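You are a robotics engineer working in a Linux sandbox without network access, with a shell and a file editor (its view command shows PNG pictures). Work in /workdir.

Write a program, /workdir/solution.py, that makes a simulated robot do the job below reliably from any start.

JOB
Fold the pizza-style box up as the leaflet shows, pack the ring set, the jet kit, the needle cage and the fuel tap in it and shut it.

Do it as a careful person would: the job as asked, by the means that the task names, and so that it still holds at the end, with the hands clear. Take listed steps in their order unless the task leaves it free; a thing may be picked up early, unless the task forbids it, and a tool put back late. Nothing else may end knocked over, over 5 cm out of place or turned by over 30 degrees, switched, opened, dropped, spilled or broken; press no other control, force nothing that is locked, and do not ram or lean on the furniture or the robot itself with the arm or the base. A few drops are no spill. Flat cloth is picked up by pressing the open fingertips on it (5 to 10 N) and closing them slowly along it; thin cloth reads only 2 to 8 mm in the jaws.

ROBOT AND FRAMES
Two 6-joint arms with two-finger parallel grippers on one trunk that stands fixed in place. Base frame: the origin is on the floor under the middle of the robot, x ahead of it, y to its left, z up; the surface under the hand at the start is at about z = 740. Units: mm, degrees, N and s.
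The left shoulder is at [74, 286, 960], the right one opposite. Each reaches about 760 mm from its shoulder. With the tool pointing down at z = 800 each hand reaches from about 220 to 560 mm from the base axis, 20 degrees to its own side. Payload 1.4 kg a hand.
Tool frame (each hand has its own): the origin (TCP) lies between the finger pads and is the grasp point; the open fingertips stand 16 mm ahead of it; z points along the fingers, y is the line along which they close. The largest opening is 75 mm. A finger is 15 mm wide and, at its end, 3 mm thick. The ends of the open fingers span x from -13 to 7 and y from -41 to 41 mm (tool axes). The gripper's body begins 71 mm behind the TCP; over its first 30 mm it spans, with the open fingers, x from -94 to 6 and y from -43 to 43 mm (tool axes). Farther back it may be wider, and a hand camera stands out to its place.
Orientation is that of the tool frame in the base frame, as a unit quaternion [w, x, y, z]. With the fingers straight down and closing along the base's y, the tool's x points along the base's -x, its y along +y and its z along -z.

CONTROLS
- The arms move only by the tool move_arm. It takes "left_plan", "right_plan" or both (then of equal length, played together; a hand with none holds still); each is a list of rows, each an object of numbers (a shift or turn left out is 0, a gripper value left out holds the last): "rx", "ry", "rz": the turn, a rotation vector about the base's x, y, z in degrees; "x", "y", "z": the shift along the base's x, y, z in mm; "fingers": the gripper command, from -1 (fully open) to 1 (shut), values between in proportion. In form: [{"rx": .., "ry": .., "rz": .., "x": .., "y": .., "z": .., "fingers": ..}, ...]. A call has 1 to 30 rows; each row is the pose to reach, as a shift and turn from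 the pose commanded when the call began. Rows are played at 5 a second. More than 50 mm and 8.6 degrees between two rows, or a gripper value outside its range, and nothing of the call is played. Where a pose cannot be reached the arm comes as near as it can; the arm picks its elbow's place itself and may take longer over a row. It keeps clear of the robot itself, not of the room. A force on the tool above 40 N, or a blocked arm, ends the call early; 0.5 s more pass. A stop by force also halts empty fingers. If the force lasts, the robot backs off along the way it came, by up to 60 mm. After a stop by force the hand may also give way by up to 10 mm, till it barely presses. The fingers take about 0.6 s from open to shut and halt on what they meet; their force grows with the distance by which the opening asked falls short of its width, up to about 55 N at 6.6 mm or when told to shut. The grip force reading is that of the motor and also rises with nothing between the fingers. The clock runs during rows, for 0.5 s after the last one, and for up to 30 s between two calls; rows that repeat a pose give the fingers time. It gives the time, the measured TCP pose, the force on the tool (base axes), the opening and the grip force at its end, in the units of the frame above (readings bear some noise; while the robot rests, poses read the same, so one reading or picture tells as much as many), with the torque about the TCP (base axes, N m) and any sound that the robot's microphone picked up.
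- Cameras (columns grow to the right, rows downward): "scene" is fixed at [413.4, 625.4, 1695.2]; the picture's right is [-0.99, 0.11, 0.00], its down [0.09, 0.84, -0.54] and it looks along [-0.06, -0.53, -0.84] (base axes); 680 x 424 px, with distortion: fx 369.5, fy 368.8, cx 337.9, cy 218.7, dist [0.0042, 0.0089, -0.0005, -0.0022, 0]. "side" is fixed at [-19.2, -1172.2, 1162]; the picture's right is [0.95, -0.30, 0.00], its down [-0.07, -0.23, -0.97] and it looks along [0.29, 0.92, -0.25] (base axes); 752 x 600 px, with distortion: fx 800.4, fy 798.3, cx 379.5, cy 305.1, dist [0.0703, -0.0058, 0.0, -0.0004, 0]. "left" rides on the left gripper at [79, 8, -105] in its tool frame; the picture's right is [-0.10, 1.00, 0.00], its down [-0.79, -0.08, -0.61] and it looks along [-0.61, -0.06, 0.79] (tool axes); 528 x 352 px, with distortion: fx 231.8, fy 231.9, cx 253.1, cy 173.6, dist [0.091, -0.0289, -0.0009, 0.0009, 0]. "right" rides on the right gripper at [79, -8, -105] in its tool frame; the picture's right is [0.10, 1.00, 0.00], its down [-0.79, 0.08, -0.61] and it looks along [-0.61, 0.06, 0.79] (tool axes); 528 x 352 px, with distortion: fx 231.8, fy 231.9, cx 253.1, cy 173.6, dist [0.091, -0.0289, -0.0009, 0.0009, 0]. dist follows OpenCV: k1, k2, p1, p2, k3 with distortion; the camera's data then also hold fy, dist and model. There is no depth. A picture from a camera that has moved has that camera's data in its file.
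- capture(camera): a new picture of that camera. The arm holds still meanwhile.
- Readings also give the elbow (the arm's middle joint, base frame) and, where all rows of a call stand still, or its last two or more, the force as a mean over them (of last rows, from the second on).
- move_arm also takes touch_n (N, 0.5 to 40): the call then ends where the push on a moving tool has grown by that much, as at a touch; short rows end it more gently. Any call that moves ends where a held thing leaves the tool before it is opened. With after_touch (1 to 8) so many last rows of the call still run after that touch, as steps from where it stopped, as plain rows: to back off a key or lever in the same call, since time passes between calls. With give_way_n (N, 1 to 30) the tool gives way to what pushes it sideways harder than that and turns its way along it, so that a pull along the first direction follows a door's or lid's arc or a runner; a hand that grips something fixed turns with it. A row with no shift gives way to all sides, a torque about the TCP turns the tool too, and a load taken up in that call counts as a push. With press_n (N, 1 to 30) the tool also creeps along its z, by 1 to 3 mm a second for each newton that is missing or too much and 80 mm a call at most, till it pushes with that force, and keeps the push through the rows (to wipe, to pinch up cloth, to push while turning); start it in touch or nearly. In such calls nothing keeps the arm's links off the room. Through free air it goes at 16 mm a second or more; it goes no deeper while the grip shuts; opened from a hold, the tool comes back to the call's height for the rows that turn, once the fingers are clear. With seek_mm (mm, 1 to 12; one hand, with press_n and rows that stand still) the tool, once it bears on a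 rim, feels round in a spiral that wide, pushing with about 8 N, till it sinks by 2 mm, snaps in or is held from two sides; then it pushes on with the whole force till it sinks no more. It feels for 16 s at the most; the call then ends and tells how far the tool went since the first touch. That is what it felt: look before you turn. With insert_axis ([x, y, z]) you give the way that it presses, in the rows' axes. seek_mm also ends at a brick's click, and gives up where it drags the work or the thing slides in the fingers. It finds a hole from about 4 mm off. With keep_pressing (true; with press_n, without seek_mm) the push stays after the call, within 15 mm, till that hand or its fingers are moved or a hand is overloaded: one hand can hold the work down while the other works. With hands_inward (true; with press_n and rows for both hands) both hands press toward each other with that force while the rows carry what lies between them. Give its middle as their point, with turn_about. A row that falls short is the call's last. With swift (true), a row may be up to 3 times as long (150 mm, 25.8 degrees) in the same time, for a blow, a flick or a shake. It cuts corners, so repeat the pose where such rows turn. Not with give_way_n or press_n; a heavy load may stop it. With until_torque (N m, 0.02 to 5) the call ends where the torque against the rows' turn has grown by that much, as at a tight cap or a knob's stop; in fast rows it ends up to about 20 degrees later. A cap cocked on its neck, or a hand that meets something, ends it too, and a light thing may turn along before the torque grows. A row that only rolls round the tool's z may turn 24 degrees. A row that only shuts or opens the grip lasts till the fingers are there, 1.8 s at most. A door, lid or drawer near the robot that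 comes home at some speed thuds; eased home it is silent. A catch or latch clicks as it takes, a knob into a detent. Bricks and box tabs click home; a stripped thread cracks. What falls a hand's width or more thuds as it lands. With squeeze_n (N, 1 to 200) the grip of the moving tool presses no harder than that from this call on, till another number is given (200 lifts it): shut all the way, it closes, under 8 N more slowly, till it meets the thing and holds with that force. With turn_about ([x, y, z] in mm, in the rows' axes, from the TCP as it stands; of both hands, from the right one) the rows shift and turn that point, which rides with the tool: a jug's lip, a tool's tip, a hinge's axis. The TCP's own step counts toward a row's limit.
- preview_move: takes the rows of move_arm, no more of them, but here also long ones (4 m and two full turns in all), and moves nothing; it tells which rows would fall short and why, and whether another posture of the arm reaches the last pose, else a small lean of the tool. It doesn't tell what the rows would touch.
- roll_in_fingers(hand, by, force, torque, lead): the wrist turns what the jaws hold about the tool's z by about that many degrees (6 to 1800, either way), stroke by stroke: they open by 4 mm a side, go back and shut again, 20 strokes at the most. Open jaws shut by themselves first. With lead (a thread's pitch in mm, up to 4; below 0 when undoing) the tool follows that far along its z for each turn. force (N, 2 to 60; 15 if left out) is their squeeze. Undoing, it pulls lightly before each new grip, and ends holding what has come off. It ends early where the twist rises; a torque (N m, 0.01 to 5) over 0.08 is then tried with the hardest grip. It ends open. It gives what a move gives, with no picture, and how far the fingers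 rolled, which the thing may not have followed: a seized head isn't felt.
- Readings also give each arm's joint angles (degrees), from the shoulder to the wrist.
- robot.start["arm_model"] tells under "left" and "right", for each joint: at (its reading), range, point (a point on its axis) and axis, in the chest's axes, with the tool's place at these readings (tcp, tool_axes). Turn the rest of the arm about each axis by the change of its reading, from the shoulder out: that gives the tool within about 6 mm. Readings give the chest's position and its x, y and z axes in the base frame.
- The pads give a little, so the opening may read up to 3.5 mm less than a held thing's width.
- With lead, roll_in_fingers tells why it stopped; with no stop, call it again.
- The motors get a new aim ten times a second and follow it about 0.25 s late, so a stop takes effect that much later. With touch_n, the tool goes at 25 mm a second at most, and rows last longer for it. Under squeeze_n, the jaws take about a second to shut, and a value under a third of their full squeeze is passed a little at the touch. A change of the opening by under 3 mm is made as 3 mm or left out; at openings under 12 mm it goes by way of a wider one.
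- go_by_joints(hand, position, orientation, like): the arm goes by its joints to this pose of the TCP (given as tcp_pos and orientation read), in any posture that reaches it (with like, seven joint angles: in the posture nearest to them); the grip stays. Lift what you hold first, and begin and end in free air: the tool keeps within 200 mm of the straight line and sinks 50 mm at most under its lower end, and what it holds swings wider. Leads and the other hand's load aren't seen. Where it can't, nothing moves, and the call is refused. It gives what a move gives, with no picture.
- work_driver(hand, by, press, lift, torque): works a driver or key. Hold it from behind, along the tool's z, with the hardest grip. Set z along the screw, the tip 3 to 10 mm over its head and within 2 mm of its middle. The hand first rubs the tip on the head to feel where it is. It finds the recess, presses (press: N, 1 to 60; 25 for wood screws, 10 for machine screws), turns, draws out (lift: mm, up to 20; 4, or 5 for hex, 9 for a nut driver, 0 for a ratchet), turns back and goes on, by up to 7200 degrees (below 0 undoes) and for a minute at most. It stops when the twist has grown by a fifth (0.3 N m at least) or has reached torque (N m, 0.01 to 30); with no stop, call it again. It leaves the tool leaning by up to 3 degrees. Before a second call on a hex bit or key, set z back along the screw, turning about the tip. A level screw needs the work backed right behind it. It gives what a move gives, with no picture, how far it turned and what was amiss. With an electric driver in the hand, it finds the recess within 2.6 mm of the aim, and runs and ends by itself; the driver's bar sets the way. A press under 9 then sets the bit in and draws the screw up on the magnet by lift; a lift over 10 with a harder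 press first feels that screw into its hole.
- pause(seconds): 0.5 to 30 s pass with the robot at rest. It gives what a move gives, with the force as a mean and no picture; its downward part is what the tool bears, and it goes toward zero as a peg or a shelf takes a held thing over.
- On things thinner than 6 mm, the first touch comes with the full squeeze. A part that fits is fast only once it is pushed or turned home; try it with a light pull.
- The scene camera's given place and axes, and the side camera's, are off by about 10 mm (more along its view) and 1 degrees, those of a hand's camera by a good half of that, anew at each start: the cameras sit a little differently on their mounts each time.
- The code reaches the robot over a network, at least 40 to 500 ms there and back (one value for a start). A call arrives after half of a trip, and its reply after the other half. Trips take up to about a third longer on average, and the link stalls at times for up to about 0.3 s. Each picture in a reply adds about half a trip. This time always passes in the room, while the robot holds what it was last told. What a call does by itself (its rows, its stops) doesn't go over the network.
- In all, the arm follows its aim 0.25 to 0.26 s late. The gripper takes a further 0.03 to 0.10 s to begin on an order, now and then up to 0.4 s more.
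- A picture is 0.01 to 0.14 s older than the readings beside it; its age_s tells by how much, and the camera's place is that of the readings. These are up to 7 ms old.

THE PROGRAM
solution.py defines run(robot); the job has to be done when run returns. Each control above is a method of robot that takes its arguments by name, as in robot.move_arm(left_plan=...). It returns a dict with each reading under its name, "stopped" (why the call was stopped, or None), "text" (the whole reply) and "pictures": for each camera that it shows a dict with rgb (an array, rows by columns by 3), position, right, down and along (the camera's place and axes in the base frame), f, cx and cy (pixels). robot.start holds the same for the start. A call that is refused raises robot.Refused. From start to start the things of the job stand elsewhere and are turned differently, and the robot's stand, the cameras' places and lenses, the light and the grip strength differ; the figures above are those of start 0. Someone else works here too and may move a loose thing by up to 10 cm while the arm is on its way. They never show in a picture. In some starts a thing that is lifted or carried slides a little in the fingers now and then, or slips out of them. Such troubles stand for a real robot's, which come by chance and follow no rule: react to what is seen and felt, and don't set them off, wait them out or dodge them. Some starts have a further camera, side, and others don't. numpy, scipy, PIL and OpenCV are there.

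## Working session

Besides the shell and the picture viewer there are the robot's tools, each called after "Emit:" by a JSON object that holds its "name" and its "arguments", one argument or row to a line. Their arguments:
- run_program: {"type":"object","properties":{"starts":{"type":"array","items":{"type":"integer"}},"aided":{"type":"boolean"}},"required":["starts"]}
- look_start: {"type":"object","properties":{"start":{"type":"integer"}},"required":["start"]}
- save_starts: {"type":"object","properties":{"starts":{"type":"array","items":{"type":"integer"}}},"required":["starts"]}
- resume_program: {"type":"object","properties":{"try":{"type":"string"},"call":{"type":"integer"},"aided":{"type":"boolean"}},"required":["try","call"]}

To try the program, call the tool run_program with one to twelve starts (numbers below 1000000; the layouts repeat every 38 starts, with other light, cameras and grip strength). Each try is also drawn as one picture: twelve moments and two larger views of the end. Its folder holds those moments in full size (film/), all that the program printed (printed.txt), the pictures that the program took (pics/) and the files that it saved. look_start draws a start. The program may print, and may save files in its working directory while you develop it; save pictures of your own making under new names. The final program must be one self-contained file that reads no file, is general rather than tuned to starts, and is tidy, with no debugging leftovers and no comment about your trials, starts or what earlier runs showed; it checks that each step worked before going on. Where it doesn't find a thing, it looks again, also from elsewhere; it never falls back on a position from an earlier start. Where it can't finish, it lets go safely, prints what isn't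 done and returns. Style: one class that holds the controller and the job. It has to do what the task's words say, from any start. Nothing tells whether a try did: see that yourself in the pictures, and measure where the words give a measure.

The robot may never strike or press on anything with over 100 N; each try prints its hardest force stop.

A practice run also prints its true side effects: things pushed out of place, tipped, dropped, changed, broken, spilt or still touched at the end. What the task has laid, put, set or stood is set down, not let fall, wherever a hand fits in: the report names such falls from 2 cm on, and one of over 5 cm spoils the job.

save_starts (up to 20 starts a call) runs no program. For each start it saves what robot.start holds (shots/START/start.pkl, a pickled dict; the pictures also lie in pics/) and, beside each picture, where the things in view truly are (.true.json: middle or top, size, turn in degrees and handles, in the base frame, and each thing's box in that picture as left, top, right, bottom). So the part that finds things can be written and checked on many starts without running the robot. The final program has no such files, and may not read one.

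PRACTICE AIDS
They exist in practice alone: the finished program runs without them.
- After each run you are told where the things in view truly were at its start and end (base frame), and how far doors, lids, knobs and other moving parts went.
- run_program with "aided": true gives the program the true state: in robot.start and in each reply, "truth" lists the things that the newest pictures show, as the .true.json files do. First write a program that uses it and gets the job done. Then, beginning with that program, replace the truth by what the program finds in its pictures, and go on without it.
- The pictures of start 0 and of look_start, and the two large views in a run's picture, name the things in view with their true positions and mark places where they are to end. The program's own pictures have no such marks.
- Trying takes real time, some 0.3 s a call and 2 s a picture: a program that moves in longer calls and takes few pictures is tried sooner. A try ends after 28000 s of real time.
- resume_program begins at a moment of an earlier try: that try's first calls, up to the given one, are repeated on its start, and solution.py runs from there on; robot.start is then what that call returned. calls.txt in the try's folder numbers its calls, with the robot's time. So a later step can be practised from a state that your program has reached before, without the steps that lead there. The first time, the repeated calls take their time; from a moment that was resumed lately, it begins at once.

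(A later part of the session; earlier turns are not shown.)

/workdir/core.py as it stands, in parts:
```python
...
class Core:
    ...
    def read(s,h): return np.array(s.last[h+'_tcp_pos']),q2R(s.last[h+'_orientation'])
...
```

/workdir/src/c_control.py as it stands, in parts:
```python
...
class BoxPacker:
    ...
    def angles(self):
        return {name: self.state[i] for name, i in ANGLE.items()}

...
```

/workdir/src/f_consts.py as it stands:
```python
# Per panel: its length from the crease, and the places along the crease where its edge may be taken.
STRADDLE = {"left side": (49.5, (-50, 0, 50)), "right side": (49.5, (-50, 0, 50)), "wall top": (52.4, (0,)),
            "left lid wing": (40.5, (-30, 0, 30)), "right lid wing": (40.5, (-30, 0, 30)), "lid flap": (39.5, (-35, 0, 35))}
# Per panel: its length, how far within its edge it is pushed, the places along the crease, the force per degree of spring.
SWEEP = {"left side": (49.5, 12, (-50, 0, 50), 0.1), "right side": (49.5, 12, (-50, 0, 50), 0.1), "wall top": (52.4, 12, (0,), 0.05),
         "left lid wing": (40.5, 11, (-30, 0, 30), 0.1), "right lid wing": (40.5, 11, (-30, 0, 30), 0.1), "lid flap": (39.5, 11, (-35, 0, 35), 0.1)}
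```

```bash
cd /workdir && cat src/d_look.py src/e_fold.py dev.py sim.py solution.py build.sh show.sh
```

```text
    # ------------------------------------------------------------ looking

    def capture(self, camera):
        return self.robot.capture(camera=camera)["pictures"][camera]

    def camera(self, name, pic):
        """A camera's true axes and place, and the axis and the pivot (none for a shift) of each of its errors."""
        if name in HANDS:
            p, R, places, axes = self.arm(name)
            return R @ self.mount[name][0], p + R @ self.mount[name][1], [*zip(axes, places), *((a, None) for a in np.eye(3))]
        error = self.state[ERRORS[name]]
        c, R = pic["position"] + error[:3], turn(turn_of(np.array([pic["right"], pic["down"], pic["along"]]).T))
        return turn(error[3:]) @ R, c, [(a, pivot) for pivot in (None, c) for a in np.eye(3)]

    def panels(self):
        """The panels' axes and shifts in the base frame."""
        (origin, axes), (Rs, shifts) = self.box(), frames(self.angles())
        return axes @ Rs, origin + shifts @ axes.T

    def hidden(self, name, pic):
        """Where the hands and the arms stand in a picture."""
        R, c, _ = self.camera(name, pic)
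        mask = own_hand_mask(pic, self.mount[name], self.width(name)) if name in HANDS else np.zeros(pic["rgb"].shape[:2], np.uint8)
        for hand in (h for h in HANDS if h != name):
            p, tool, places, _ = self.arm(hand)
            points = hand_points(self.width(hand)) @ tool.T + p
            cube = np.array(list(product((-45, 45), repeat=3)))
            for lump in (points[:48], points[48:], *(np.vstack([a + cube, b + cube]) for a, b in zip(places[1:4], places[2:5]))):
                lump = lump[((lump - c) @ R)[:, 2] > 15]
                if len(lump) > 2:
                    cv2.fillConvexPoly(mask, cv2.convexHull(project(pic, lump, R, c).clip(-3000, 3000).astype(np.int32)), 1)
        return cv2.dilate(mask, np.ones((3, 3), np.uint8)).astype(np.float32)

    def match_edges(self, name, pic, layers, span):
        """Seeks each edge that should show within span pixels of its place."""
        (R, c, _), (axes, shifts), (warmth, light, mask) = self.camera(name, pic), self.panels(), layers
        Rs, ts, on_crease = axes[EDGE_PANEL], shifts[EDGE_PANEL], EDGE_IS_CREASE
        from_above = ((c - ts) * Rs[:, :, 2]).sum(1) > CARD / 2
        way = np.einsum("nij,nj->ni", Rs[:, :, :2], EDGE_WAY)
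        outward = np.cross(way, Rs[:, :, 2])
        local = np.c_[EDGE_AT, CARD * from_above]
        points = np.einsum("nij,nj->ni", Rs, local) + ts
        u, depth = project(pic, points, R, c), (points - c) @ R
        along = unit(project(pic, points + way, R, c) - u + 1e-9)
        normal = along[:, ::-1] * (-1, 1)
        scale = ((project(pic, points + outward, R, c) - u) * normal).sum(1)
        normal, scale = normal * np.sign(scale)[:, None], abs(scale)
        due = (depth[:, 2] > 20) & (np.hypot(depth[:, 0], depth[:, 1]) < 1.5 * depth[:, 2]) & (scale > 0.12)
        due &= (u > 3).all(1) & (u < vec(*mask.shape[::-1]) - 4).all(1) & (sample(mask, u[:, None])[:, 0] < 0.5)
        due &= cast(axes, shifts, c, points - outward * 0.5)[1] > 0.985
        behind = cast(axes, shifts, c, points + outward * np.maximum(2.5, 2 / np.maximum(scale, 0.1))[:, None])[0]
        flat = np.r_[True, abs(self.state[36:]) < 12][EDGE_PANEL]
        due &= np.where(on_crease, flat & from_above & (span <= 8), behind < 0)
        at = np.arange(-span - 1, span + 1.1, 0.5)
        pixels = u[:, None] + normal[:, None] * at[:, None]
        profile, covered = sample(warmth, pixels), sample(mask, pixels) > 0.5
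        offset, height = peaks((profile[:, :-4] - profile[:, 4:]) * ~covered[:, 2:-2], at[2:-2], span)
        found = height > 12
        aside, groove = (normal * 3 * scale[:, None])[on_crease, None], 0
        for s in np.linspace(-4, 4, 5):
            line = pixels[on_crease, 2:-2] + (along * s * pic["f"] / depth[:, 2:])[on_crease, None]
            middle = (2 * sample(light, line) + sample(light, line + aside / 3) + sample(light, line - aside / 3)) / 4
            groove = groove + ((sample(light, line + aside) + sample(light, line - aside)) / 2 / (middle + 1) - 1) / 5
        offset[on_crease], height = peaks(groove, at[2:-2], span)
        found[on_crease] = (height > 0.02) & (height < 0.25) & ~covered[on_crease].any(1)
        keep = due & found
        return (EDGE_PANEL[keep], local[keep], (u + normal * offset[:, None])[keep], normal[keep],
                np.where(on_crease, 0.3, 1)[keep], np.bincount(EDGE_PANEL[due], minlength=len(NAMES)))

    def look(self, name, pic=None, spans=(20, 12, 7, 4, 3)):
        """Fits the box's model to a picture, which corrects the box's pose, its angles and the camera's errors."""
        pic = pic or self.capture(name)
        rgb = cv2.GaussianBlur(pic["rgb"].astype(np.float32), (0, 0), 0.7)
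        layers = 1.3 * rgb[..., 0] - rgb[..., 2], rgb[..., 0] + rgb[..., 1], self.hidden(name, pic)
        before, prior = self.state.copy(), np.linalg.inv(self.cov)
        for span in spans:
            panel, local, found, normal, trust, due = self.match_edges(name, pic, layers, span)
            for _ in range(3):
                (R, c, errors), (axes, shifts), (origin, box) = self.camera(name, pic), self.panels(), self.box()
                points = np.einsum("nij,nj->ni", axes[panel], local) + shifts[panel]
                u = project(pic, points, R, c)
                miss = ((u - found) * normal).sum(1)
                slope = np.stack([((project(pic, points + e / 10, R, c) - u) * normal).sum(1) * 10 for e in np.eye(3)], 1)

                def effect(axis, pivot):
                    return slope @ axis if pivot is None else np.radians((np.cross(axis, points - pivot) * slope).sum(1))

                J = np.zeros((len(miss), len(before)))
                J[:, ERRORS[name]] = -np.array([effect(*error) for error in errors]).T
                J[:, BOX] = np.c_[slope, np.array([effect(axis, origin) for axis in (box[:, 0], box[:, 1], UP)]).T]
                for i, (_, middle, axis, _) in enumerate(list(PANELS.values())[1:]):
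                    J[:, 36 + i] = CARRIED_BY[panel, i] * effect(axes[i + 1] @ (*axis, 0), axes[i + 1] @ (*middle, CARD / 2) + shifts[i + 1])
                weight = trust / (1 + (miss * 5 / span) ** 2) / max(1.2, span / 3) ** 2
                information = J.T @ (J * weight[:, None]) + prior
                self.state = self.state - np.linalg.solve(information, J.T @ (weight * miss) + prior @ (self.state - before))
        self.cov = np.linalg.inv((information + information.T) / 2)
        return np.bincount(panel[abs(miss) < 1.2], minlength=len(NAMES)), due

    def calibrate(self, hand):
        pic = self.capture(hand)
        mount, share = camera_mount(pic, hand, self.width(hand))
        if share > 0.6:
            self.mount[hand] = mount
        self.look(hand, pic)
        return share > 0.6

    # ------------------------------------------------------------ folding

    def choose(self, options, what):
        """The best of (score, option) pairs."""
        score, option = max(options, key=lambda pair: pair[0], default=(-1, None))
        if score <= 0:
            raise Unfinished(what)
        return option

    def leanings(self, hand, p, leans=(0, 15, 30), rolls=range(-105, 106, 30), swings=(0,)):
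        """Tool axes for a hand at p: leaning out along the arm, swung across it and rolled, each with a small cost."""
        origin, axes = self.box()
        arm = origin + axes @ p - vec(60, 300 * SIDE[hand], 0)
        for lean, swing, roll in product(leans, swings, rolls):
            yield (axes.T @ rz(atan(arm[1], arm[0])) @ ry(-lean) @ rx(swing) @ rz(roll) @ DOWN,
                   (abs(lean) + abs(swing)) / 30 + abs(roll) / 100)

    def straddle_poses(self, name, flip, lean, along, angle, tilt):
        """One fingertip stays on the card inside a crease; the other takes the panel's edge up as the hand tilts."""
        middle, axis, out, up = crease(name, self.angles())
        length = STRADDLE[name][0]
        inner, poses, widths, overlap = min(32, OPEN - 4.5 - length * cos(angle)), [], [], None
        for a in np.arange(angle, 130, 6):
            edge = vec(inner + length * cos(a) + 1.5 * sin(a), length * sin(a) - 1.5 * cos(a) - 1.5)
            overlap = length * sin(a) if overlap is None else overlap
            phi = atan(edge[1], edge[0]) - np.degrees(np.arcsin(min(1, overlap / np.linalg.norm(edge))))
            if phi > tilt:
                break
            closing, pointing = -flip * (out * cos(phi) + up * sin(phi)), out * sin(phi) - up * cos(phi)
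            R = np.c_[np.cross(closing, pointing), closing, pointing] @ ry(lean)
            spot = middle + axis * along - out * inner + up * CARD / 2
            for width in ([] if poses else [OPEN]) + [edge @ (cos(phi), sin(phi))]:
                tip = fingertip(R, -up, width, flip) * (1, 0, 1) + (0, flip * width / 2, 0)
                poses.append((spot - R @ tip, R))
                widths.append(width)
            inner -= 0.55
        return poses, widths

    def lift_edge(self, name, goal=44):
        """Raises a flat panel by its edge, in as many goes as it takes till it stays at the goal angle."""
        group = [name] + ["inner wall"] * (name == "wall top")
        for _ in range(6):
            angle = sum(self.angles()[n] for n in group)
            if angle > goal:
                return
            options = []
            for hand, flip, lean, along in product(HANDS, (-1, 1), (-20, 0, 12, 25, 38), STRADDLE[name][1]):
                for tilt in (36, 28, 20):
                    poses, widths = self.straddle_poses(name, flip, lean, along, angle, tilt)
                    score = self.rate(hand, [poses[0], poses[-1]], [OPEN, widths[-1]], skip=[*group, PANELS[name][0]])
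                    if score > 0:
                        away = abs(self.solve(hand, *poses[0])[0] - self.aim[hand]).max()
                        options.append((min(score, 8) + tilt / 2 - abs(lean) / 15 - min(away, 40) / 10, (hand, flip, lean, along, tilt)))
                        break
            hand, flip, lean, along, tilt = self.choose(options, f"reach the {name}'s edge")
            self.let_go()
            poses, _ = self.straddle_poses(name, flip, lean, along, angle, tilt)
            p, R = poses[0]
            self.travel(hand, self.nearest(hand, p + UP * 14, R), OPEN, later=[self.solve(hand, *poses[-1])[0]])
            self.look(hand)
            angle = sum(self.angles()[n] for n in group)
            poses, widths = self.straddle_poses(name, flip, lean, along, angle, tilt)
            p, R = poses[0]
            self.go(hand, p + UP * 5, R, free=True)
            press = [(0, 0, -f, 0, flip * y, TIP) for f, y in [(3, 0), (10, 0), (17, 10), (17, 15), (17, 15)] + [(17, w / 2) for w in widths[2:]]]
            self.follow(hand, [poses[0]] * 3 + [poses[1]] * 2 + poses[2:], [OPEN] * 3 + [widths[1] - 6] * 2 + [w - 7 for w in widths[2:]], press, rest=0)
            self.note("top")
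            spot = poses[-1][0] + poses[-1][1] @ (0, flip * widths[-1] / 2, 0)
            back = [(spot - Q @ (0, flip * OPEN / 2, 0) + UP * z, Q) for Q, z in ((poses[-1][1], 0), (poses[-1][1], 0))]
            self.follow(hand, back + self.line(back[-1], (p + UP * 14, R), 40), OPEN, [np.multiply(press[-1], (1, 1, 0.4, 1, 1, 1))] * 2 + [np.zeros(6)], free=True)
            self.doubt(PLACE, (5, 5, 1.5))
            for n in group:
                self.expect(n, (angle + 18) / len(group), 12)
            self.look(hand)
        raise Unfinished(f"lift the {name}")

    def hold(self, worker, strokes, spots, force=16):
        """Presses the blank down with the other hand, clear of the worker's strokes."""
        hand, beside = OTHER[worker], [balls(worker, q) for q in strokes]
        if self.holder == hand and min(gap_between(balls(hand, self.aim[hand]), b) for b in beside) > 45:
            return
        options = []
        for spot, cost in spots:
            for R, more in self.leanings(hand, spot):
                p = spot - R @ fingertip(R, -UP)
                score = self.rate(hand, [(p, R)], 0, skip=["floor", "front wall", "back wall", "lid"], beside=beside)
                if score > 0:
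                    options.append((20 + score - cost - more, (p, R)))
        p, R = self.choose(options, "hold the blank")
        self.let_go()
        self.travel(hand, self.nearest(hand, p + UP * 15, R), 0, rest=0)
        self.follow(hand, [(p + UP * 6, R), (p, R), (p, R)], load=[(0, 0, -f, *fingertip(R, -UP)) for f in (0, force / 2, force)])
        self.holder = hand

    def let_go(self):
        if self.holder:
            hand, self.holder = self.holder, None
            p, R = self.pose(hand, self.aim[hand])
            self.play({hand: [self.aim[hand], self.nearest(hand, p + UP * 25, R)]}, loads={hand: np.zeros(6)}, rest=0)

    def sweep_poses(self, name, R, along, start, end):
        """Shut fingers push a panel round its crease: first by its edge, then on its face."""
        middle, axis, out, up = crease(name, self.angles())
        length, depth = SWEEP[name][:2]
        poses, pushes = [], []
        upright = atan(-R[:, 2] @ up, -R[:, 2] @ out) % 360
        for a in np.linspace(start, end, 2 + int((end - start) / 9)):
            radial, push = out * cos(a) + up * sin(a), up * cos(a) - out * sin(a)
            tip = fingertip(R, push)
            if abs(axis[2]) < 0.7 and a < upright:
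                spot = radial * length + R[:, 2] * depth / np.hypot(R[:, 2] @ up, R[:, 2] @ out)
                tip = fingertip(R, up * cos(upright) - out * sin(upright))
            else:
                spot = radial * (length - depth)
            poses.append((middle + axis * along + spot - push * CARD / 2 - R @ tip, R))
            pushes.append((a, push, tip))
        return poses, pushes

    def overfold(self, name, end):
        """Folds a raised panel well past its place, so that it springs back to there."""
        group = [name] + ["inner wall"] * (name == "wall top")
        start = sum(self.angles()[n] for n in group)
        middle, axis, out, up = crease(name, self.angles())
        options = []
        for hand, along in product(HANDS, SWEEP[name][2]):
            for R, cost in self.leanings(hand, middle + axis * along, (-10, 5, 20, 35), swings=(-20, 0, 20)):
                poses, pushes = self.sweep_poses(name, R, along, start, end)
                if R[:, 0] @ pushes[len(pushes) // 3][1] < -0.1:
                    continue
                picks = [0, len(poses) // 2, -1]
                score = self.rate(hand, [poses[i] for i in picks], 0, [{**self.angles(), **dict.fromkeys(group, 0), name: pushes[i][0]} for i in picks], skip=group)
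                if score > 0:
                    options.append((10 + min(score, 10) - cost + 6 * (R[:, 2] @ pushes[0][1]), (hand, R, along)))
        for _, (hand, R, along) in sorted(options, key=lambda o: -o[0])[:12]:
            poses, pushes = self.sweep_poses(name, R, along, start, end)
            line = middle + axis * along
            spots = [(s, abs((s - line) @ np.cross(UP, pushes[len(pushes) // 3][1])) / 15) for s in self.spots(name)]
            try:
                self.hold(hand, [self.solve(hand, *poses[i])[0] for i in (0, len(poses) // 2, -1)], spots)
                break
            except Unfinished:
                continue
        else:
            raise Unfinished(f"reach the {name} with both hands")
        level = unit(pushes[0][1] * (1, 1, 0))
        self.travel(hand, self.nearest(hand, poses[0][0] - level * 12, R), 0)
        self.look(hand)
        poses, pushes = self.sweep_poses(name, R, along, start, end)
        loads = [(*push * SWEEP[name][3] * min(a - start, 0.4 * a + 9), *tip) for a, push, tip in pushes]
        for i in range(0, len(poses), 3):
            self.follow(hand, poses[i:i + 3], load=loads[i:i + 3], rest=0)
        self.note("top")
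        back = len(poses) - sum(a > 0.6 * end - 20 for a, _, _ in pushes)
        self.follow(hand, poses[:back:-2] + [(poses[back][0] + UP * z, R) for z in (0, 25, 50)], load=np.zeros(6), free=True)
        self.doubt(PLACE, (3, 3, 1))
        for n in group:
            self.expect(n, (0.6 * end - 9 * len(group)) / len(group), 8)
        self.look(hand)

    def spots(self, name):
        """Where a fingertip may hold the blank while this panel is folded."""
        angles, rows = self.angles(), [-50, 0, 50]
        rows += [-118] * (angles["front wall"] < 10 and name not in ("wall top", "left front ear", "right front ear"))
        rows += [115, 170, 230] * (angles["back wall"] < 10)
        return [vec(x, y, CARD) for x in (-40, 0, 40) for y in rows]

from sol import *
import sol,pickle,time,json
np.set_printoptions(precision=1,suppress=True,linewidth=200)
SH={'left side':'LS','right side':'RS','left front ear':'LFE','right front ear':'RFE','left back ear':'LBE','right back ear':'RBE','front wall':'FW','wall top':'WT','inner wall':'IW','back wall':'BW','lid':'LID','left lid wing':'LW','right lid wing':'RW','lid flap':'FL'}
def log(*a):
    with open('log.txt','a') as f: print(' '.join(' '.join(map(str,a)).split()).replace('[ ','['),file=f)
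class Spy:
    def __init__(s,r): s.r=r; s.n=0; s.start=r.start; s.Refused=r.Refused; s.truth={}; s.take(r.start)
    def take(s,rep):
        s.now={t['name']:t for t in rep.get('truth',[])}; s.truth.update(s.now); return rep
    def __getattr__(s,k):
        def f(**kw):
            s.n+=1; return s.take(getattr(s.r,k)(**kw))
        return f
def outline(s,name,pic,sc=2):
    im=cv2.resize(pic['rgb'],None,fx=sc,fy=sc,interpolation=cv2.INTER_CUBIC); R,c,_=s.camera(name,pic); A,S=s.panels()
    for P,Rp,t in zip(OUTLINES,A,S):
        Q=np.vstack([np.linspace(a,b,max(2,int(np.linalg.norm(a-b)/2))) for a,b in zip(P,np.roll(P,-1,0))])
        X=np.c_[Q,np.full(len(Q),3.*(((c-t)@Rp)[2]>1.5))]@Rp.T+t; vis=cast(A,S,c,X)[1]>.985
        for u in project(pic,X[vis&(((X-c)@R)[:,2]>20)],R,c).clip(-999,2000): cv2.circle(im,tuple(int(v) for v in ((u+.5)*sc-.5)*16),8,(255,0,0),-1,cv2.LINE_AA,4)
    return im[...,::-1]
class Dev(BoxPacker):
    aid=True
    def __init__(s,robot):
        super().__init__(Spy(robot)); s.old={}; log('start',time.strftime('%H:%M:%S'))
    def tang(s,t=None):
        t=s.robot.truth if t is None else t; return {k:t['pizza-style box '+k]['now'] for k in SH if 'pizza-style box '+k in t}
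    def tbox(s):
        b=s.robot.truth.get('pizza-style box'); return b and vec(*b['centre'][:2],b['yaw'])
    def usetruth(s):
        s.state[PLACE]=s.tbox(); s.cov[PLACE]=0; s.cov[:,PLACE]=0; s.cov[PLACE,PLACE]=.5
        for k,v in s.tang(s.robot.now).items(): s.expect(k,v,.5)
    def status(s):
        b=s.robot.truth.get('pizza-style box'); t=s.tang(); ch={k:v for k,v in t.items() if abs(v-s.old.get(k,0))>1.4}; s.old.update(ch)
        return (f"| {b['centre'][0]:.0f} {b['centre'][1]:.0f} {b['yaw']:.0f} {'t%d'%b['tilt'] if b['tilt'] else ''} " if b else '')+' '.join(f'{SH[k]}={v:.0f}' for k,v in ch.items())
    def play(s,paths,*a,**k):
        import inspect
        tag=next((f.function for f in inspect.stack(0)[1:] if f.function not in('follow','go','play')),'')
        ok=super().play(paths,*a,**k); L=s.reply; msg=f"{s.robot.n} {L['t']:.0f}s {tag}"; B=s.box()[1]
        for h in paths:
            p,R=s.pose(h); g,G=s.pose(h,s.aim[h]); msg+=f" {h[0]}:{p.round()} e{p-g} a{turn_of(R@G.T).round()} F{(vec(*L[h+'_force'])@B).round()} w{L[h+'_width']:.0f}".replace('. ',' ').replace('.]',']').replace('-0 ','0 ').replace('-0]','0]')
        extra=[l[:170] for l in L['text'].split('\n') if not l.startswith(('t:','left_','right_','chest','left joints allow','right joints allow','stops so far'))]
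        log(msg,s.status(),extra or ''); return ok
    def note(s,*a): pass
    def look(s,name,pic=None,**k):
        pic=pic or s.capture(name); keep=s.dump()
        pickle.dump(dict(name=name,pic=pic,me=keep,reply={k:v for k,v in s.reply.items() if k not in('pictures','truth')},box=s.tbox(),ang=s.tang(s.robot.now),truth=s.robot.now),open(f'look{s.robot.n:03d}.pkl','wb'))
        if s.aid: s.usetruth()
        before=s.pose(name)[0] if name in HANDS else s.state[PLACE]
        r=super().look(name,pic,**k); t=s.tang(s.robot.now)
        log(s.robot.n,' look',name,f'{r[0].sum()}/{r[1].sum()}','d',(s.pose(name)[0] if name in HANDS else s.state[PLACE])-before,*(['boxerr',s.state[PLACE]-s.tbox()] if s.tbox() is not None else ['box',s.state[PLACE]]),*[f'{SH[k]}={s.angles()[k]:.0f}({v:.0f})' for k,v in t.items() if abs(v-s.angles()[k])>2.5],s.status())
        cv2.imwrite(f'look{s.robot.n:03d}.jpg',outline(s,name,pic)); return r
    def choose(s,options,what):
        o=super().choose(options,what); log('  choose',what,len(options),round(max(x[0] for x in options),1),*[x for x in o if np.ndim(x)<2]); return o
    def dump(s):
        import copy; return copy.deepcopy({k:v for k,v in s.__dict__.items() if k not in('robot','reply')})
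    def mark(s,name):
        pickle.dump((s.dump(),s.robot.n,s.robot.truth,{k:v for k,v in s.reply.items() if k not in('pictures','truth')}),open(f'{name}.pkl','wb')); log('MARK',name,'call',s.robot.n,time.strftime('%H:%M:%S'))
    def restore(s,f):
        d,s.robot.n,t,s.reply=pickle.load(open('/workdir/runs/'+f+'.pkl','rb')); s.__dict__.update(d); s.robot.truth={**t,**s.robot.truth}
    def first(s):
        s.usetruth()
        for h in HANDS:
            p=vec(-10,30*SIDE[h],115); R=next(s.leanings(h,p,(15,),(0,)))[0]
            s.travel(h,s.nearest(h,p,R)); log('cal',s.calibrate(h),s.mount[h][1])
"""kinematic stand-in for the robot: checks that the planning code runs"""
from dev import *
class Fake:
    class Refused(Exception): pass
    def __init__(s,n):
        s.start=pickle.load(open(f'/workdir/shots/{n}/start.pkl','rb')); s.start['truth']=json.load(open(f'/workdir/shots/{n}/pics/000_scene.true.json'))['things']; s.t=0
class Dry(Dev):
    def play(s,paths,widths={},loads={},rest=1,**k):
        import inspect
        tag=next((f.function for f in inspect.stack(0)[1:] if f.function not in('follow','go','play')),'')
        s.reply=dict(s.reply); s.robot.r.t+=.8+.2*(rest+max(map(len,paths.values())))
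        for h,P in paths.items():
            p,R=forward(h,P[-1])[:2]; s.aim[h]=P[-1]; s.reply[h+'_tcp_pos']=p; s.reply[h+'_orientation']=np.roll(Rotation.from_matrix(R).as_quat(),1)
            if widths.get(h) is not None: s.reply[h+'_width']=np.ravel(widths[h])[-1]
            m=min(inverse(h,*forward(h,q)[:2])[1] for q in P); g=min(gap_between(balls(h,q),balls(OTHER[h],s.aim[OTHER[h]])) for q in P)
            log(f'{s.robot.r.t:.0f}',tag,h,len(P),s.pose(h)[0].round(),P[-1].round(),'room',round(m),'gap',round(g),'clr',round(min(s.clearance(h,q,s.width(h)) for q in P)))
        return True
    def look(s,*a,**k): return np.ones(15)*50,np.ones(15)*50
    def calibrate(s,h): return True
    def mark(s,n): log('MARK',n)
    def restore(s,n): pass
if __name__=='__main__':
    import sys,os,dev; os.chdir('/tmp'); open('log.txt','w')
    import solution; solution.Dev=Dry; t=time.time()
    try: solution.run(Fake(int(sys.argv[1])))
    finally: print(open('log.txt').read(),time.time()-t)
import sys; sys.path.insert(0,'/workdir')
from dev import *
def run(robot):
    s=Dev(robot); s.leaflet=vec(575,220,740),rz(-7)@ry(36),(vec(0,-210,0),vec(150,210,330))
    s.first(); s.mark('cal')
    for n in ('left side','right side'):
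        s.lift_edge(n); s.mark('lifted'+SH[n]); s.overfold(n,165); s.mark(SH[n])
#!/bin/bash
cd /workdir/src; cat a_model.py f_consts.py b_vision.py c_control.py d_look.py e_fold.py $(ls g_*.py h_*.py i_*.py j_*.py 2>/dev/null) > ../sol.py
#!/bin/bash
# show.sh [ntail] [cams pattern] [scale] [cols] : log tail and montage of last run
R=$(ls -d runs/*|tail -1); echo $R; tail -${1:-40} $R/log.txt | cut -c1-${W:-200}; tail -5 $R/printed.txt | cut -c1-200
F=$(ls $R/pics/*.png | grep -v /000_ | grep -E "${2:-.}" | tail -${N:-6}); [ -n "$F" ] && python3 mont.py v/m.png ${3:-1} ${4:-3} $F
```

```bash
cd /workdir && python3 - <<'E'
s=open('src/e_fold.py').read()
s=s.replace('rows += [-118] * (angles["front wall"] < 10 and name not in ("wall top", "left front ear", "right front ear"))','rows += [-118] * bool(angles["front wall"] < 10 and name not in ("wall top", "left front ear", "right front ear"))').replace('[115, 170, 230] * (angles["back wall"] < 10)','[115, 170, 230] * bool(angles["back wall"] < 10)')
open('src/e_fold.py','w').write(s)
E
./build.sh && python3 sim.py 7 2>&1 | cut -c1-170 | tail -60; ls shots/7/pics; cat shots/7/pics/000_scene.true.json | head -c 3500
```

```text
MARK cal
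choose reach the left side's edge 17 22.0 left 1 0 -50 36
11 travel right 11 [-160. -445. 190.] [-23. -6. 120. 51. 84. -22.] room 23 gap 299 clr 126
15 travel left 13 [-104. -51. 32.] [57. 44. 93. 42. 92. -23.] room 28 gap 237 clr 30
16 lift_edge left 1 [-104. -51. 23.] [57. 45. 94. 40. 92. -23.] room 30 gap 255 clr 21
19 lift_edge left 13 [-86. -51. 34.] [44. 67. 56. 79. 63. -42.] room 9 gap 255 clr 15
22 lift_edge left 7 [-104. -51. 32.] [57. 44. 93. 42. 92. -23.] room 10 gap 253 clr 15
choose reach the left side's edge 17 25.8 left 1 0 -50 36
23 travel left 1 [-101. -51. 32.] [56. 44. 93. 42. 92. -24.] room 30 gap 254 clr 18
24 lift_edge left 1 [-101. -51. 23.] [56. 45. 93. 41. 92. -24.] room 30 gap 256 clr 15
27 lift_edge left 13 [-83. -51. 32.] [44. 66. 58. 76. 65. -41.] room 12 gap 256 clr 8
30 lift_edge left 7 [-101. -51. 32.] [56. 44. 93. 42. 92. -24.] room 13 gap 254 clr 15
choose reach the left side's edge 17 24.6 left 1 0 0 36
31 travel left 2 [-94. -1. 32.] [52. 37. 106. 36. 92. -28.] room 33 gap 277 clr 12
32 lift_edge left 1 [-94. -1. 23.] [52. 38. 107. 34. 92. -28.] room 37 gap 304 clr 12
36 lift_edge left 16 [-69. -1. 28.] [37. 63. 67. 76. 64. -49.] room 12 gap 306 clr 5
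39 lift_edge left 7 [-94. -1. 32.] [52. 37. 106. 36. 92. -28.] room 13 gap 301 clr 12
MARK liftedLS
choose hold the blank 190 27.2 [38. 52.1 20.2]
42 travel left 14 [38. 52. 35.] [25. 27. 125. -3. 89. 13.] room 35 gap 287 clr 29
44 hold left 3 [38. 52. 20.] [25. 30. 126. -6. 89. 13.] room 46 gap 448 clr 17
48 travel right 15 [-133. -55. 40.] [63. 20. 142. -16. 97. -35.] room 33 gap 98 clr 2
49 overfold right 3 [-110. -59. 47.] [59. 20. 139. -13. 94. -39.] room 35 gap 92 clr 9
51 overfold right 3 [-93. -52. 53.] [57. 21. 134. -10. 94. -40.] room 38 gap 83 clr 12
52 overfold right 3 [-77. -50. 49.] [56. 24. 132. -10. 93. -41.] room 42 gap 73 clr 21
54 overfold right 3 [-64. -50. 38.] [54. 27. 129. -12. 92. -43.] room 44 gap 62 clr 24
55 overfold right 2 [-57. -51. 29.] [53. 30. 128. -13. 91. -43.] room 46 gap 57 clr 23
57 overfold right 8 [-104. -57. 100.] [58. 11. 134. 1. 94. -39.] room 38 gap 57 clr 12
MARK LS
choose reach the right side's edge 15 22.0 left -1 0 -50 36
59 let_go left 2 [38. 52. 45.] [25. 26. 125. -0. 89. 13.] room 45 gap 101 clr 10
62 travel right 13 [-160. -445. 190.] [-23. -6. 120. 51. 84. -22.] room 37 gap 103 clr 53
66 travel left 14 [104. 49. 32.] [26. 58. 67. 58. 89. -54.] room 14 gap 407 clr 30
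67 lift_edge left 1 [104. 49. 23.] [26. 59. 67. 56. 89. -54.] room 17 gap 420 clr 21
70 lift_edge left 13 [86. 49. 34.] [36. 39. 112. 4. 114. -49.] room 17 gap 378 clr 15
73 lift_edge left 7 [104. 49. 32.] [26. 58. 67. 58. 89. -54.] room 16 gap 379 clr 15
choose reach the right side's edge 15 25.7 left -1 0 -50 36
74 travel left 1 [101. 49. 32.] [26. 57. 68. 57. 89. -54.] room 17 gap 416 clr 18
75 lift_edge left 1 [101. 49. 23.] [26. 58. 68. 56. 89. -54.] room 17 gap 418 clr 15
79 lift_edge left 13 [83. 49. 32.] [36. 39. 111. 6. 112. -48.] room 17 gap 379 clr 8
81 lift_edge left 7 [101. 49. 32.] [26. 57. 68. 57. 89. -54.] room 17 gap 381 clr 15
choose reach the right side's edge 14 25.6 left -1 0 -50 36
82 travel left 1 [94. 49. 32.] [27. 56. 71. 55. 89. -53.] room 18 gap 412 clr 12
83 lift_edge left 1 [94. 49. 23.] [27. 57. 71. 54. 89. -53.] room 19 gap 415 clr 12
87 lift_edge left 16 [69. 49. 28.] [39. 38. 117. -1. 116. -47.] room 19 gap 373 clr 5
90 lift_edge left 7 [94. 49. 32.] [27. 56. 71. 55. 89. -53.] room 18 gap 375 clr 12
MARK liftedRS
choose hold the blank 106 26.9 [-40.9 -53.9 20.1]
93 travel left 13 [-21. 343. 190.] [-23. -6. 120. 51. 84. -22.] room 16 gap 401 clr 28
97 travel right 13 [-41. -54. 35.] [42. 32. 119. -1. 87. 40.] room 41 gap 309 clr 22
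98 hold right 3 [-41. -54. 20.] [42. 34. 120. -4. 87. 40.] room 43 gap 329 clr 17
102 travel left 12 [135. 49. 44.] [15. 64. 52. 62. 70. -24.] room 7 gap 113 clr 19
103 overfold left 3 [111. 49. 51.] [16. 57. 65. 56. 70. -22.] room 12 gap 95 clr 11
104 overfold left 3 [92. 53. 54.] [17. 52. 73. 52. 70. -22.] room 17 gap 86 clr 15
106 overfold left 3 [76. 53. 49.] [18. 49. 80. 48. 70. -21.] room 21 gap 76 clr 25
107 overfold left 3 [62. 52. 39.] [19. 48. 85. 44. 70. -20.] room 24 gap 68 clr 28
108 overfold left 2 [56. 50. 29.] [19. 48. 87. 41. 70. -19.] room 26 gap 62 clr 27
111 overfold left 8 [103. 49. 103.] [17. 51. 62. 64. 70. -22.] room 14 gap 62 clr 15
MARK RS
 6.448718309402466
000_left.json
000_left.png
000_left.true.json
000_right.json
000_right.png
000_right.true.json
000_scene.json
000_scene.png
000_scene.true.json
000_side.json
000_side.png
000_side.true.json
{"time_s": 0.0, "things": [{"name": "pizza-style box", "centre": [380.0, 66.0, 741.0], "size": [173.0, 183.0, 3.0], "yaw": 10.0, "tilt": 0, "foot_top_z": [740.0, 743.0], "box": [280, 203, 374, 276]}, {"name": "ring set", "centre": [274.0, -379.0, 749.0], "size": [54.0, 54.0, 18.0], "yaw": 7.0, "tilt": 0, "foot_top_z": [740.0, 758.0]}, {"name": "pizza-style box inside", "top": [379.0, 67.0, 743.0], "size": [146.0, 146.0], "yaw": 10.0}, {"name": "jet kit", "centre": [302.0, -273.0, 750.0], "size": [60.0, 42.0, 20.0], "yaw": 102.0, "tilt": 0, "foot_top_z": [740.0, 760.0]}, {"name": "needle cage", "centre": [389.0, -245.0, 750.0], "size": [45.0, 40.0, 20.0], "yaw": -100.0, "tilt": 0, "foot_top_z": [740.0, 760.0], "box": [386, 158, 392, 170]}, {"name": "fuel tap", "centre": [463.0, -367.0, 750.0], "size": [66.0, 46.0, 21.0], "yaw": -101.0, "tilt": 0, "foot_top_z": [740.0, 761.0]}, {"name": "pizza-style box left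 side", "centre": [270.0, 47.0, 741.0], "moves": "turns", "axis": [-0.17, 0.99, 0.0], "pivot": [294.0, 51.0, 741.0], "now": 0.0, "shut_open": [90.0, 0.0], "box": [350, 221, 392, 281]}, {"name": "pizza-style box left front ear", "centre": [289.0, -69.0, 741.0], "handles": [[303.0, -89.0, 741.0]], "moves": "turns", "axis": [-0.99, -0.17, 0.0], "pivot": [284.0, -40.0, 741.0], "now": -0.0, "shut_open": [90.0, 0.0], "box": [375, 205, 396, 225]}, {"name": "pizza-style box front wall", "centre": [399.0, -49.0, 741.0], "moves": "turns", "axis": [-0.99, -0.17, 0.0], "pivot": [395.0, -25.0, 741.0], "now": -0.0, "shut_open": [90.0, 0.0], "box": [311, 191, 380, 220]}, {"name": "pizza-style box wall top", "centre": [403.0, -77.0, 741.0], "moves": "turns", "axis": [-0.99, -0.17, 0.0], "pivot": [403.0, -73.0, 741.0], "now": -0.0, "shut_open": [90.0, 0.0], "box": [320, 190, 379, 207]}, {"name": "pizza-style box inner wall", "centre": [408.0, -104.0, 741.0], "handles": [[411.0, -119.0, 741.0]], "moves": "turns", "axis": [-0.99, -0.17, 0.0], "pivot": [404.0, -80.0, 741.0], "now": 0.0, "shut_open": [90.0, 0.0], "box": [321, 180, 383, 205]}, {"name": "pizza-style box left back ear", "centre": [251.0, 161.0, 741.0], "handles": [[257.0, 184.0, 741.0]], "moves": "turns", "axis": [0.99, 0.17, 0.0], "pivot": [255.0, 134.0, 741.0], "now": 0.0, "shut_open": [90.0, 0.0], "box": [343, 274, 370, 299]}, {"name": "pizza-style box back wall", "centre": [360.0, 180.0, 741.0], "moves": "turns", "axis": [0.99, 0.17, 0.0], "pivot": [364.0, 156.0, 741.0], "now": -0.0, "shut_open": [90.0, 0.0], "box": [271, 253, 349, 292]}, {"name": "pizza-style box right side", "centre": [489.0, 84.0, 741.0], "moves": "turns", "axis": [0.17, -0.99, 0.0], "pivot": [465.0, 80.0, 741.0], "now": 0.0, "shut_open": [90.0, 0.0], "box":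 [262, 199, 311, 253]}, {"name": "pizza-style box right front ear", "centre": [508.0, -32.0, 741.0], "handles": [[508.0, -55.0, 741.0]], "moves": "turns", "axis": [-0.99, -0.17, 0.0], "pivot": [504.0, -3.0, 741.0], "now": -0.0, "shut_open": [90.0, 0.0], "box": [295, 186, 319, 204]}, {"name": "pizza-style box right back ear", "centre": [470.0, 198.0, 741.0], "handles": [[462.0, 218.0, 741.0]], "moves": "turns", "axis": [0.99, 0.17, 0.0], "pivot": [475.0, 171.0, 741.0], "now": 0.0, "shut_open": [90.0, 0.0], "box": [255, 247, 279, 270]}]}
```

View /workdir/shots/7/pics/000_scene.png

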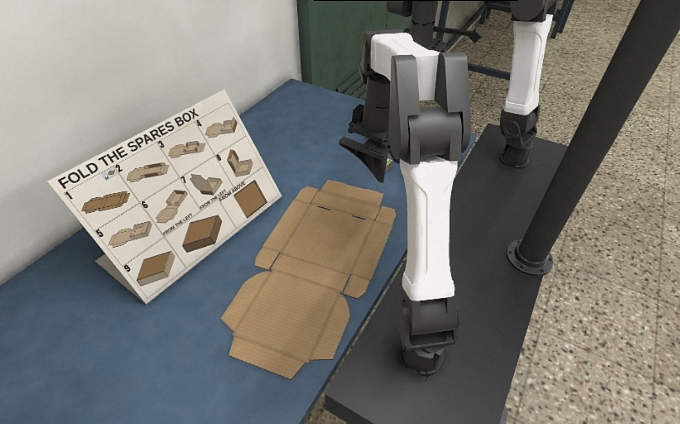

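Emit:
{"name": "run_program", "arguments": {
  "starts": [7],
  "aided": true
}}

```text
start 7: the program crashed; ended at 77 s after 42 calls; force stops 0; side effects: none; picture: runs/017_start7/film.png
truly, at the start (base frame, mm): pizza-style box middle [380.0, 66.0, 741.0], turned 10.0 degrees; ring set middle [274.0, -379.0, 749.0], turned 7.0 degrees; pizza-style box inside top [379.0, 67.0, 743.0], turned 10.0 degrees; jet kit middle [302.0, -273.0, 750.0], turned 102.0 degrees; needle cage middle [389.0, -245.0, 750.0], turned -100.0 degrees; fuel tap middle [463.0, -367.0, 750.0], turned -101.0 degrees; pizza-style box left side middle [270.0, 47.0, 741.0], turned to 0.0 degrees (shut 90.0, open 0.0); pizza-style box left front ear middle [289.0, -69.0, 741.0], turned to -0.0 degrees (shut 90.0, open 0.0); pizza-style box front wall middle [399.0, -49.0, 741.0], turned to -0.0 degrees (shut 90.0, open 0.0); pizza-style box wall top middle [403.0, -77.0, 741.0], turned to -0.0 degrees (shut 90.0, open 0.0); pizza-style box inner wall middle [408.0, -104.0, 741.0], turned to 0.0 degrees (shut 90.0, open 0.0); pizza-style box left back ear middle [251.0, 161.0, 741.0], turned to 0.0 degrees (shut 90.0, open 0.0); pizza-style box back wall middle [360.0, 180.0, 741.0], turned to -0.0 degrees (shut 90.0, open 0.0); pizza-style box right side middle [489.0, 84.0, 741.0], turned to 0.0 degrees (shut 90.0, open 0.0); pizza-style box right front ear middle [508.0, -32.0, 741.0], turned to -0.0 degrees (shut 90.0, open 0.0); pizza-style box right back ear middle [470.0, 198.0, 741.0], turned to 0.0 degrees (shut 90.0, open 0.0)
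truly, at the end (base frame, mm): pizza-style box middle [396.0, 73.0, 741.0], turned 12.0 degrees; ring set middle [274.0, -379.0, 749.0], turned 7.0 degrees; pizza-style box inside top [395.0, 74.0, 743.0], turned 12.0 degrees; jet kit middle [302.0, -273.0, 750.0], turned 102.0 degrees; needle cage middle [389.0, -245.0, 750.0], turned -100.0 degrees; fuel tap middle [463.0, -367.0, 750.0], turned -101.0 degrees; pizza-style box left side middle [291.0, 50.0, 755.0], turned to 32.1 degrees (shut 90.0, open 0.0); pizza-style box left front ear middle [315.0, -64.0, 755.0], turned to 0.1 degrees (shut 90.0, open 0.0); pizza-style box left back ear middle [267.0, 164.0, 755.0], turned to -0.0 degrees (shut 90.0, open 0.0); pizza-style box front wall middle [420.0, -41.0, 742.0], turned to 0.5 degrees (shut 90.0, open 0.0); pizza-style box back wall middle [372.0, 186.0, 742.0], turned to 0.1 degrees (shut 90.0, open 0.0); pizza-style box wall top middle [426.0, -68.0, 742.0], turned to -0.1 degrees (shut 90.0, open 0.0); pizza-style box inner wall middle [431.0, -95.0, 742.0], turned to -0.1 degrees (shut 90.0, open 0.0); pizza-style box right side middle [504.0, 96.0, 742.0], turned to 0.1 degrees (shut 90.0, open 0.0); pizza-style box left lid wing middle [249.0, 277.0, 742.0], turned to 0.2 degrees (shut 90.0, open 0.0); pizza-style box right back ear middle [480.0, 209.0, 742.0], turned to 0.5 degrees (shut 90.0, open 0.0)
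truly, parts that move: pizza-style box left side turns from 90 (shut) to 0 (open) degrees: 0 at the start, 0 to 69.7 on the way, 32.1 at the end; pizza-style box left front ear turns from 90 (shut) to 0 (open) degrees: -0 at the start, -0 to 0.2 on the way, 0.1 at the end; pizza-style box front wall turns from 90 (shut) to 0 (open) degrees: -0 at the start, -0 to 0.5 on the way, 0.5 at the end; pizza-style box wall top turns from 90 (shut) to 0 (open) degrees: -0 at the start, -0.1 to -0 on the way, -0.1 at the end; pizza-style box inner wall turns from 90 (shut) to 0 (open) degrees: 0 at the start, -0.1 to 0 on the way, -0.1 at the end; pizza-style box left back ear turns from 90 (shut) to 0 (open) degrees: 0 at the start, 0 to 0 on the way, -0 at the end; pizza-style box back wall turns from 90 (shut) to 0 (open) degrees: -0 at the start, -0 to 0.2 on the way, 0.1 at the end; pizza-style box right side turns from 90 (shut) to 0 (open) degrees: 0 at the start, 0 to 0.1 on the way, 0.1 at the end
Traceback (most recent call last):
  File "solution.py", line 7, in run
    s.lift_edge(n); s.mark('lifted'+SH[n]); s.overfold(n,165); s.mark(SH[n])
    ~~~~~~~~~~~^^^
  File "/workdir/sol.py", line 729, in lift_edge
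    raise Unfinished(f"lift the {name}")
sol.Unfinished: lift the left side
```

```bash
cd /workdir && R=$(ls -d runs/*|tail -1); echo $R; cut -c1-210 $R/log.txt; tail -5 $R/printed.txt
```

```text
runs/017_start7
start 07:02:07
1 2s travel l:[-11 31 117] e[-1.5 0.7 2.2] a[0 0 1] F[6 -6 1] w75 | 380 66 10
2 look left 155/219 d [2.8 -1.1 -0.5] boxerr [0.1 0. -0.1] | 380 66 10
cal True [74.4 9.2 -106.3]
3 6s travel l:[-17 344 195] e[4.1 1 5.2] a[1 -2 1] F[4 1 2] w75 | 380 66 10
4 9s travel r:[-13 -29 115] e[-3 1.2 -0.3] a[0 0 0] F[-8 -7 0] w75 | 380 66 10
5 look right 216/296 d [0.4 -7.7 -2.9] boxerr [-0.1 -0.2 -0. ] | 380 66 10
cal True [82. -6.8 -107.4]
MARK cal call 5 07:02:16
choose reach the left side's edge 17 22.0 left 1 0 -50 36
6 14s travel r:[-160 -446 195] e[-0.5 -1 5 ] a[0 0 0] F[6 -1 2] w75 | 380 66 10
7 17s travel l:[-107 -49 31] e[-2.9 1.4 -0.4] a[0 1 -1] F[-1 -1 2] w75 | 380 66 10
8 look left 79/106 d [-0.6 -0.3 -0.7] boxerr [-0. 0.1 -0.6] | 380 66 10
9 19s lift_edge l:[-101 -51 24] e[2.3 -0.2 1 ] a[0 0 0] F[-1 -1 2] w75 | 380 66 10
10 23s lift_edge l:[-87 -49 29] e[-0.6 1.5 -4.9] a[0 1 -1] F[-1 0 21] w54 | 382 66 10 LS=4
11 26s lift_edge l:[-106 -52 29] e[-2.1 -1.1 -2.9] a[0 1 0] F[3 -8 -2] w75 | 382 67 10
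12 look left 81/105 d [1.9 1.3 -0.1] boxerr [-0. 0. -0.2] | 382 67 10
choose reach the left side's edge 17 25.7 left 1 0 -50 36
13 28s travel l:[-102 -52 31] e[1.5 -0.9 -1 ] a[0 -1 0] F[2 -7 -2] w75 | 382 67 10
14 look left 78/107 d [-2.9 -0.1 -0.3] boxerr [0.5 0.1 0. ] | 382 67 10
15 30s lift_edge l:[-103 -52 24] e[0.2 -1.1 1.5] a[-1 0 0] F[-1 0 4] w75 | 382 67 10
16 33s lift_edge l:[-87 -49 29] e[-1.6 2 -4.8] a[1 0 -1] F[-4 2 20] w55 | 384 67 10
17 36s lift_edge l:[-105 -50 31] e[-1.3 0.4 -1 ] a[0 1 0] F[3 -7 -2] w75 | 384 67 10
18 look left 77/108 d [2.8 0. 0.3] boxerr [-0.1 0. -0.1] | 384 67 10
choose reach the left side's edge 17 25.8 left 1 0 -50 36
19 38s travel l:[-102 -50 30] e[1.5 0.5 -1.8] a[0 0 0] F[4 -7 -3] w75 | 384 67 10
20 look left 79/111 d [-1. 0.2 -0.1] boxerr [0.3 0. -0.1] | 384 67 10
21 40s lift_edge l:[-101 -54 28] e[2.1 -3.7 4.9] a[-1 0 0] F[1 0 3] w75 | 384 67 10
22 43s lift_edge l:[-88 -48 29] e[-2.4 2.3 -4.4] a[1 0 -1] F[-5 4 21] w54 | 386 68 11 LS=6
23 46s lift_edge l:[-105 -49 31] e[-1.9 1.8 -0.8] a[1 1 0] F[3 -7 -2] w75 | 386 68 11
24 look left 74/107 d [1. -1.5 0.9] boxerr [-0. 0.1 -0.3] | 386 68 11
choose reach the left side's edge 18 25.8 left 1 0 -50 36
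25 48s travel l:[-102 -49 31] e[1.5 1.5 -0.7] a[0 0 0] F[-2 4 -2] w75 | 386 68 11
26 look left 83/108 d [-3.2 -0.6 0.1] boxerr [0.6 0. -0.1] | 386 68 11
27 50s lift_edge l:[-104 -51 22] e[-0.7 0.1 -1.1] a[0 0 0] F[-4 6 2] w75 | 386 68 11
28 53s lift_edge l:[-90 -50 29] e[-4.6 0.9 -4.2] a[1 0 -1] F[-4 2 20] w52 | 389 69 11 LS=14
29 56s lift_edge l:[-105 -51 31] e[-1.9 -0.2 -0.5] a[0 1 0] F[4 -7 -3] w75 | 389 70 11
30 look left 82/95 d [2.7 1.3 -0. ] boxerr [-0.1 -0. 0.1] | 389 70 11
choose reach the left side's edge 18 25.8 left 1 0 -50 36
31 58s travel l:[-100 -51 31] e[1.6 0.1 -0.5] a[0 0 0] F[3 -7 -4] w75 | 389 70 11
32 look left 78/97 d [-3.3 -0.2 -0.2] boxerr [0.5 0.1 0.1] | 389 70 11
33 60s lift_edge l:[-101 -52 26] e[1 -1.6 2.8] a[0 0 0] F[-3 5 2] w75 | 389 70 11
34 63s lift_edge l:[-89 -51 29] e[-4.9 0 -3.7] a[1 0 -1] F[-4 1 20] w52 | 393 71 12 LS=49
35 66s lift_edge l:[-105 -49 30] e[-2.6 1.4 -1.3] a[0 0 0] F[4 -7 -2] w75 | 393 72 12 LS=20
36 look left 74/95 d [3.6 -0.8 0.4] boxerr [-0.1 0. -0.2] | 393 72 12
choose reach the left side's edge 18 24.5 left 1 0 0 36
37 68s travel l:[-100 2 31] e[0.8 2.6 -1.1] a[0 0 1] F[3 -7 -2] w75 | 393 72 12
38 look left 71/86 d [-3.1 -1.2 0.6] boxerr [0.3 0.2 -0.1] | 393 72 12
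39 70s lift_edge l:[-102 0 22] e[-1.4 1.2 -1 ] a[0 0 0] F[-4 5 2] w75 | 393 72 12
40 74s lift_edge l:[-84 2 29] e[-4.4 2.4 -3 ] a[1 1 -1] F[-7 2 19] w47 | 396 73 12 LS=70
41 76s lift_edge l:[-100 -2 33] e[0.6 -1.2 1.2] a[0 1 0] F[4 -6 -3] w75 | 396 73 12 LS=32
42 look left 73/91 d [3.1 0.9 0.1] boxerr [-0. -0.1 0. ] | 396 73 12
    s.lift_edge(n); s.mark('lifted'+SH[n]); s.overfold(n,165); s.mark(SH[n])
    ~~~~~~~~~~~^^^
  File "/workdir/sol.py", line 729, in lift_edge
    raise Unfinished(f"lift the {name}")
sol.Unfinished: lift the left side
```

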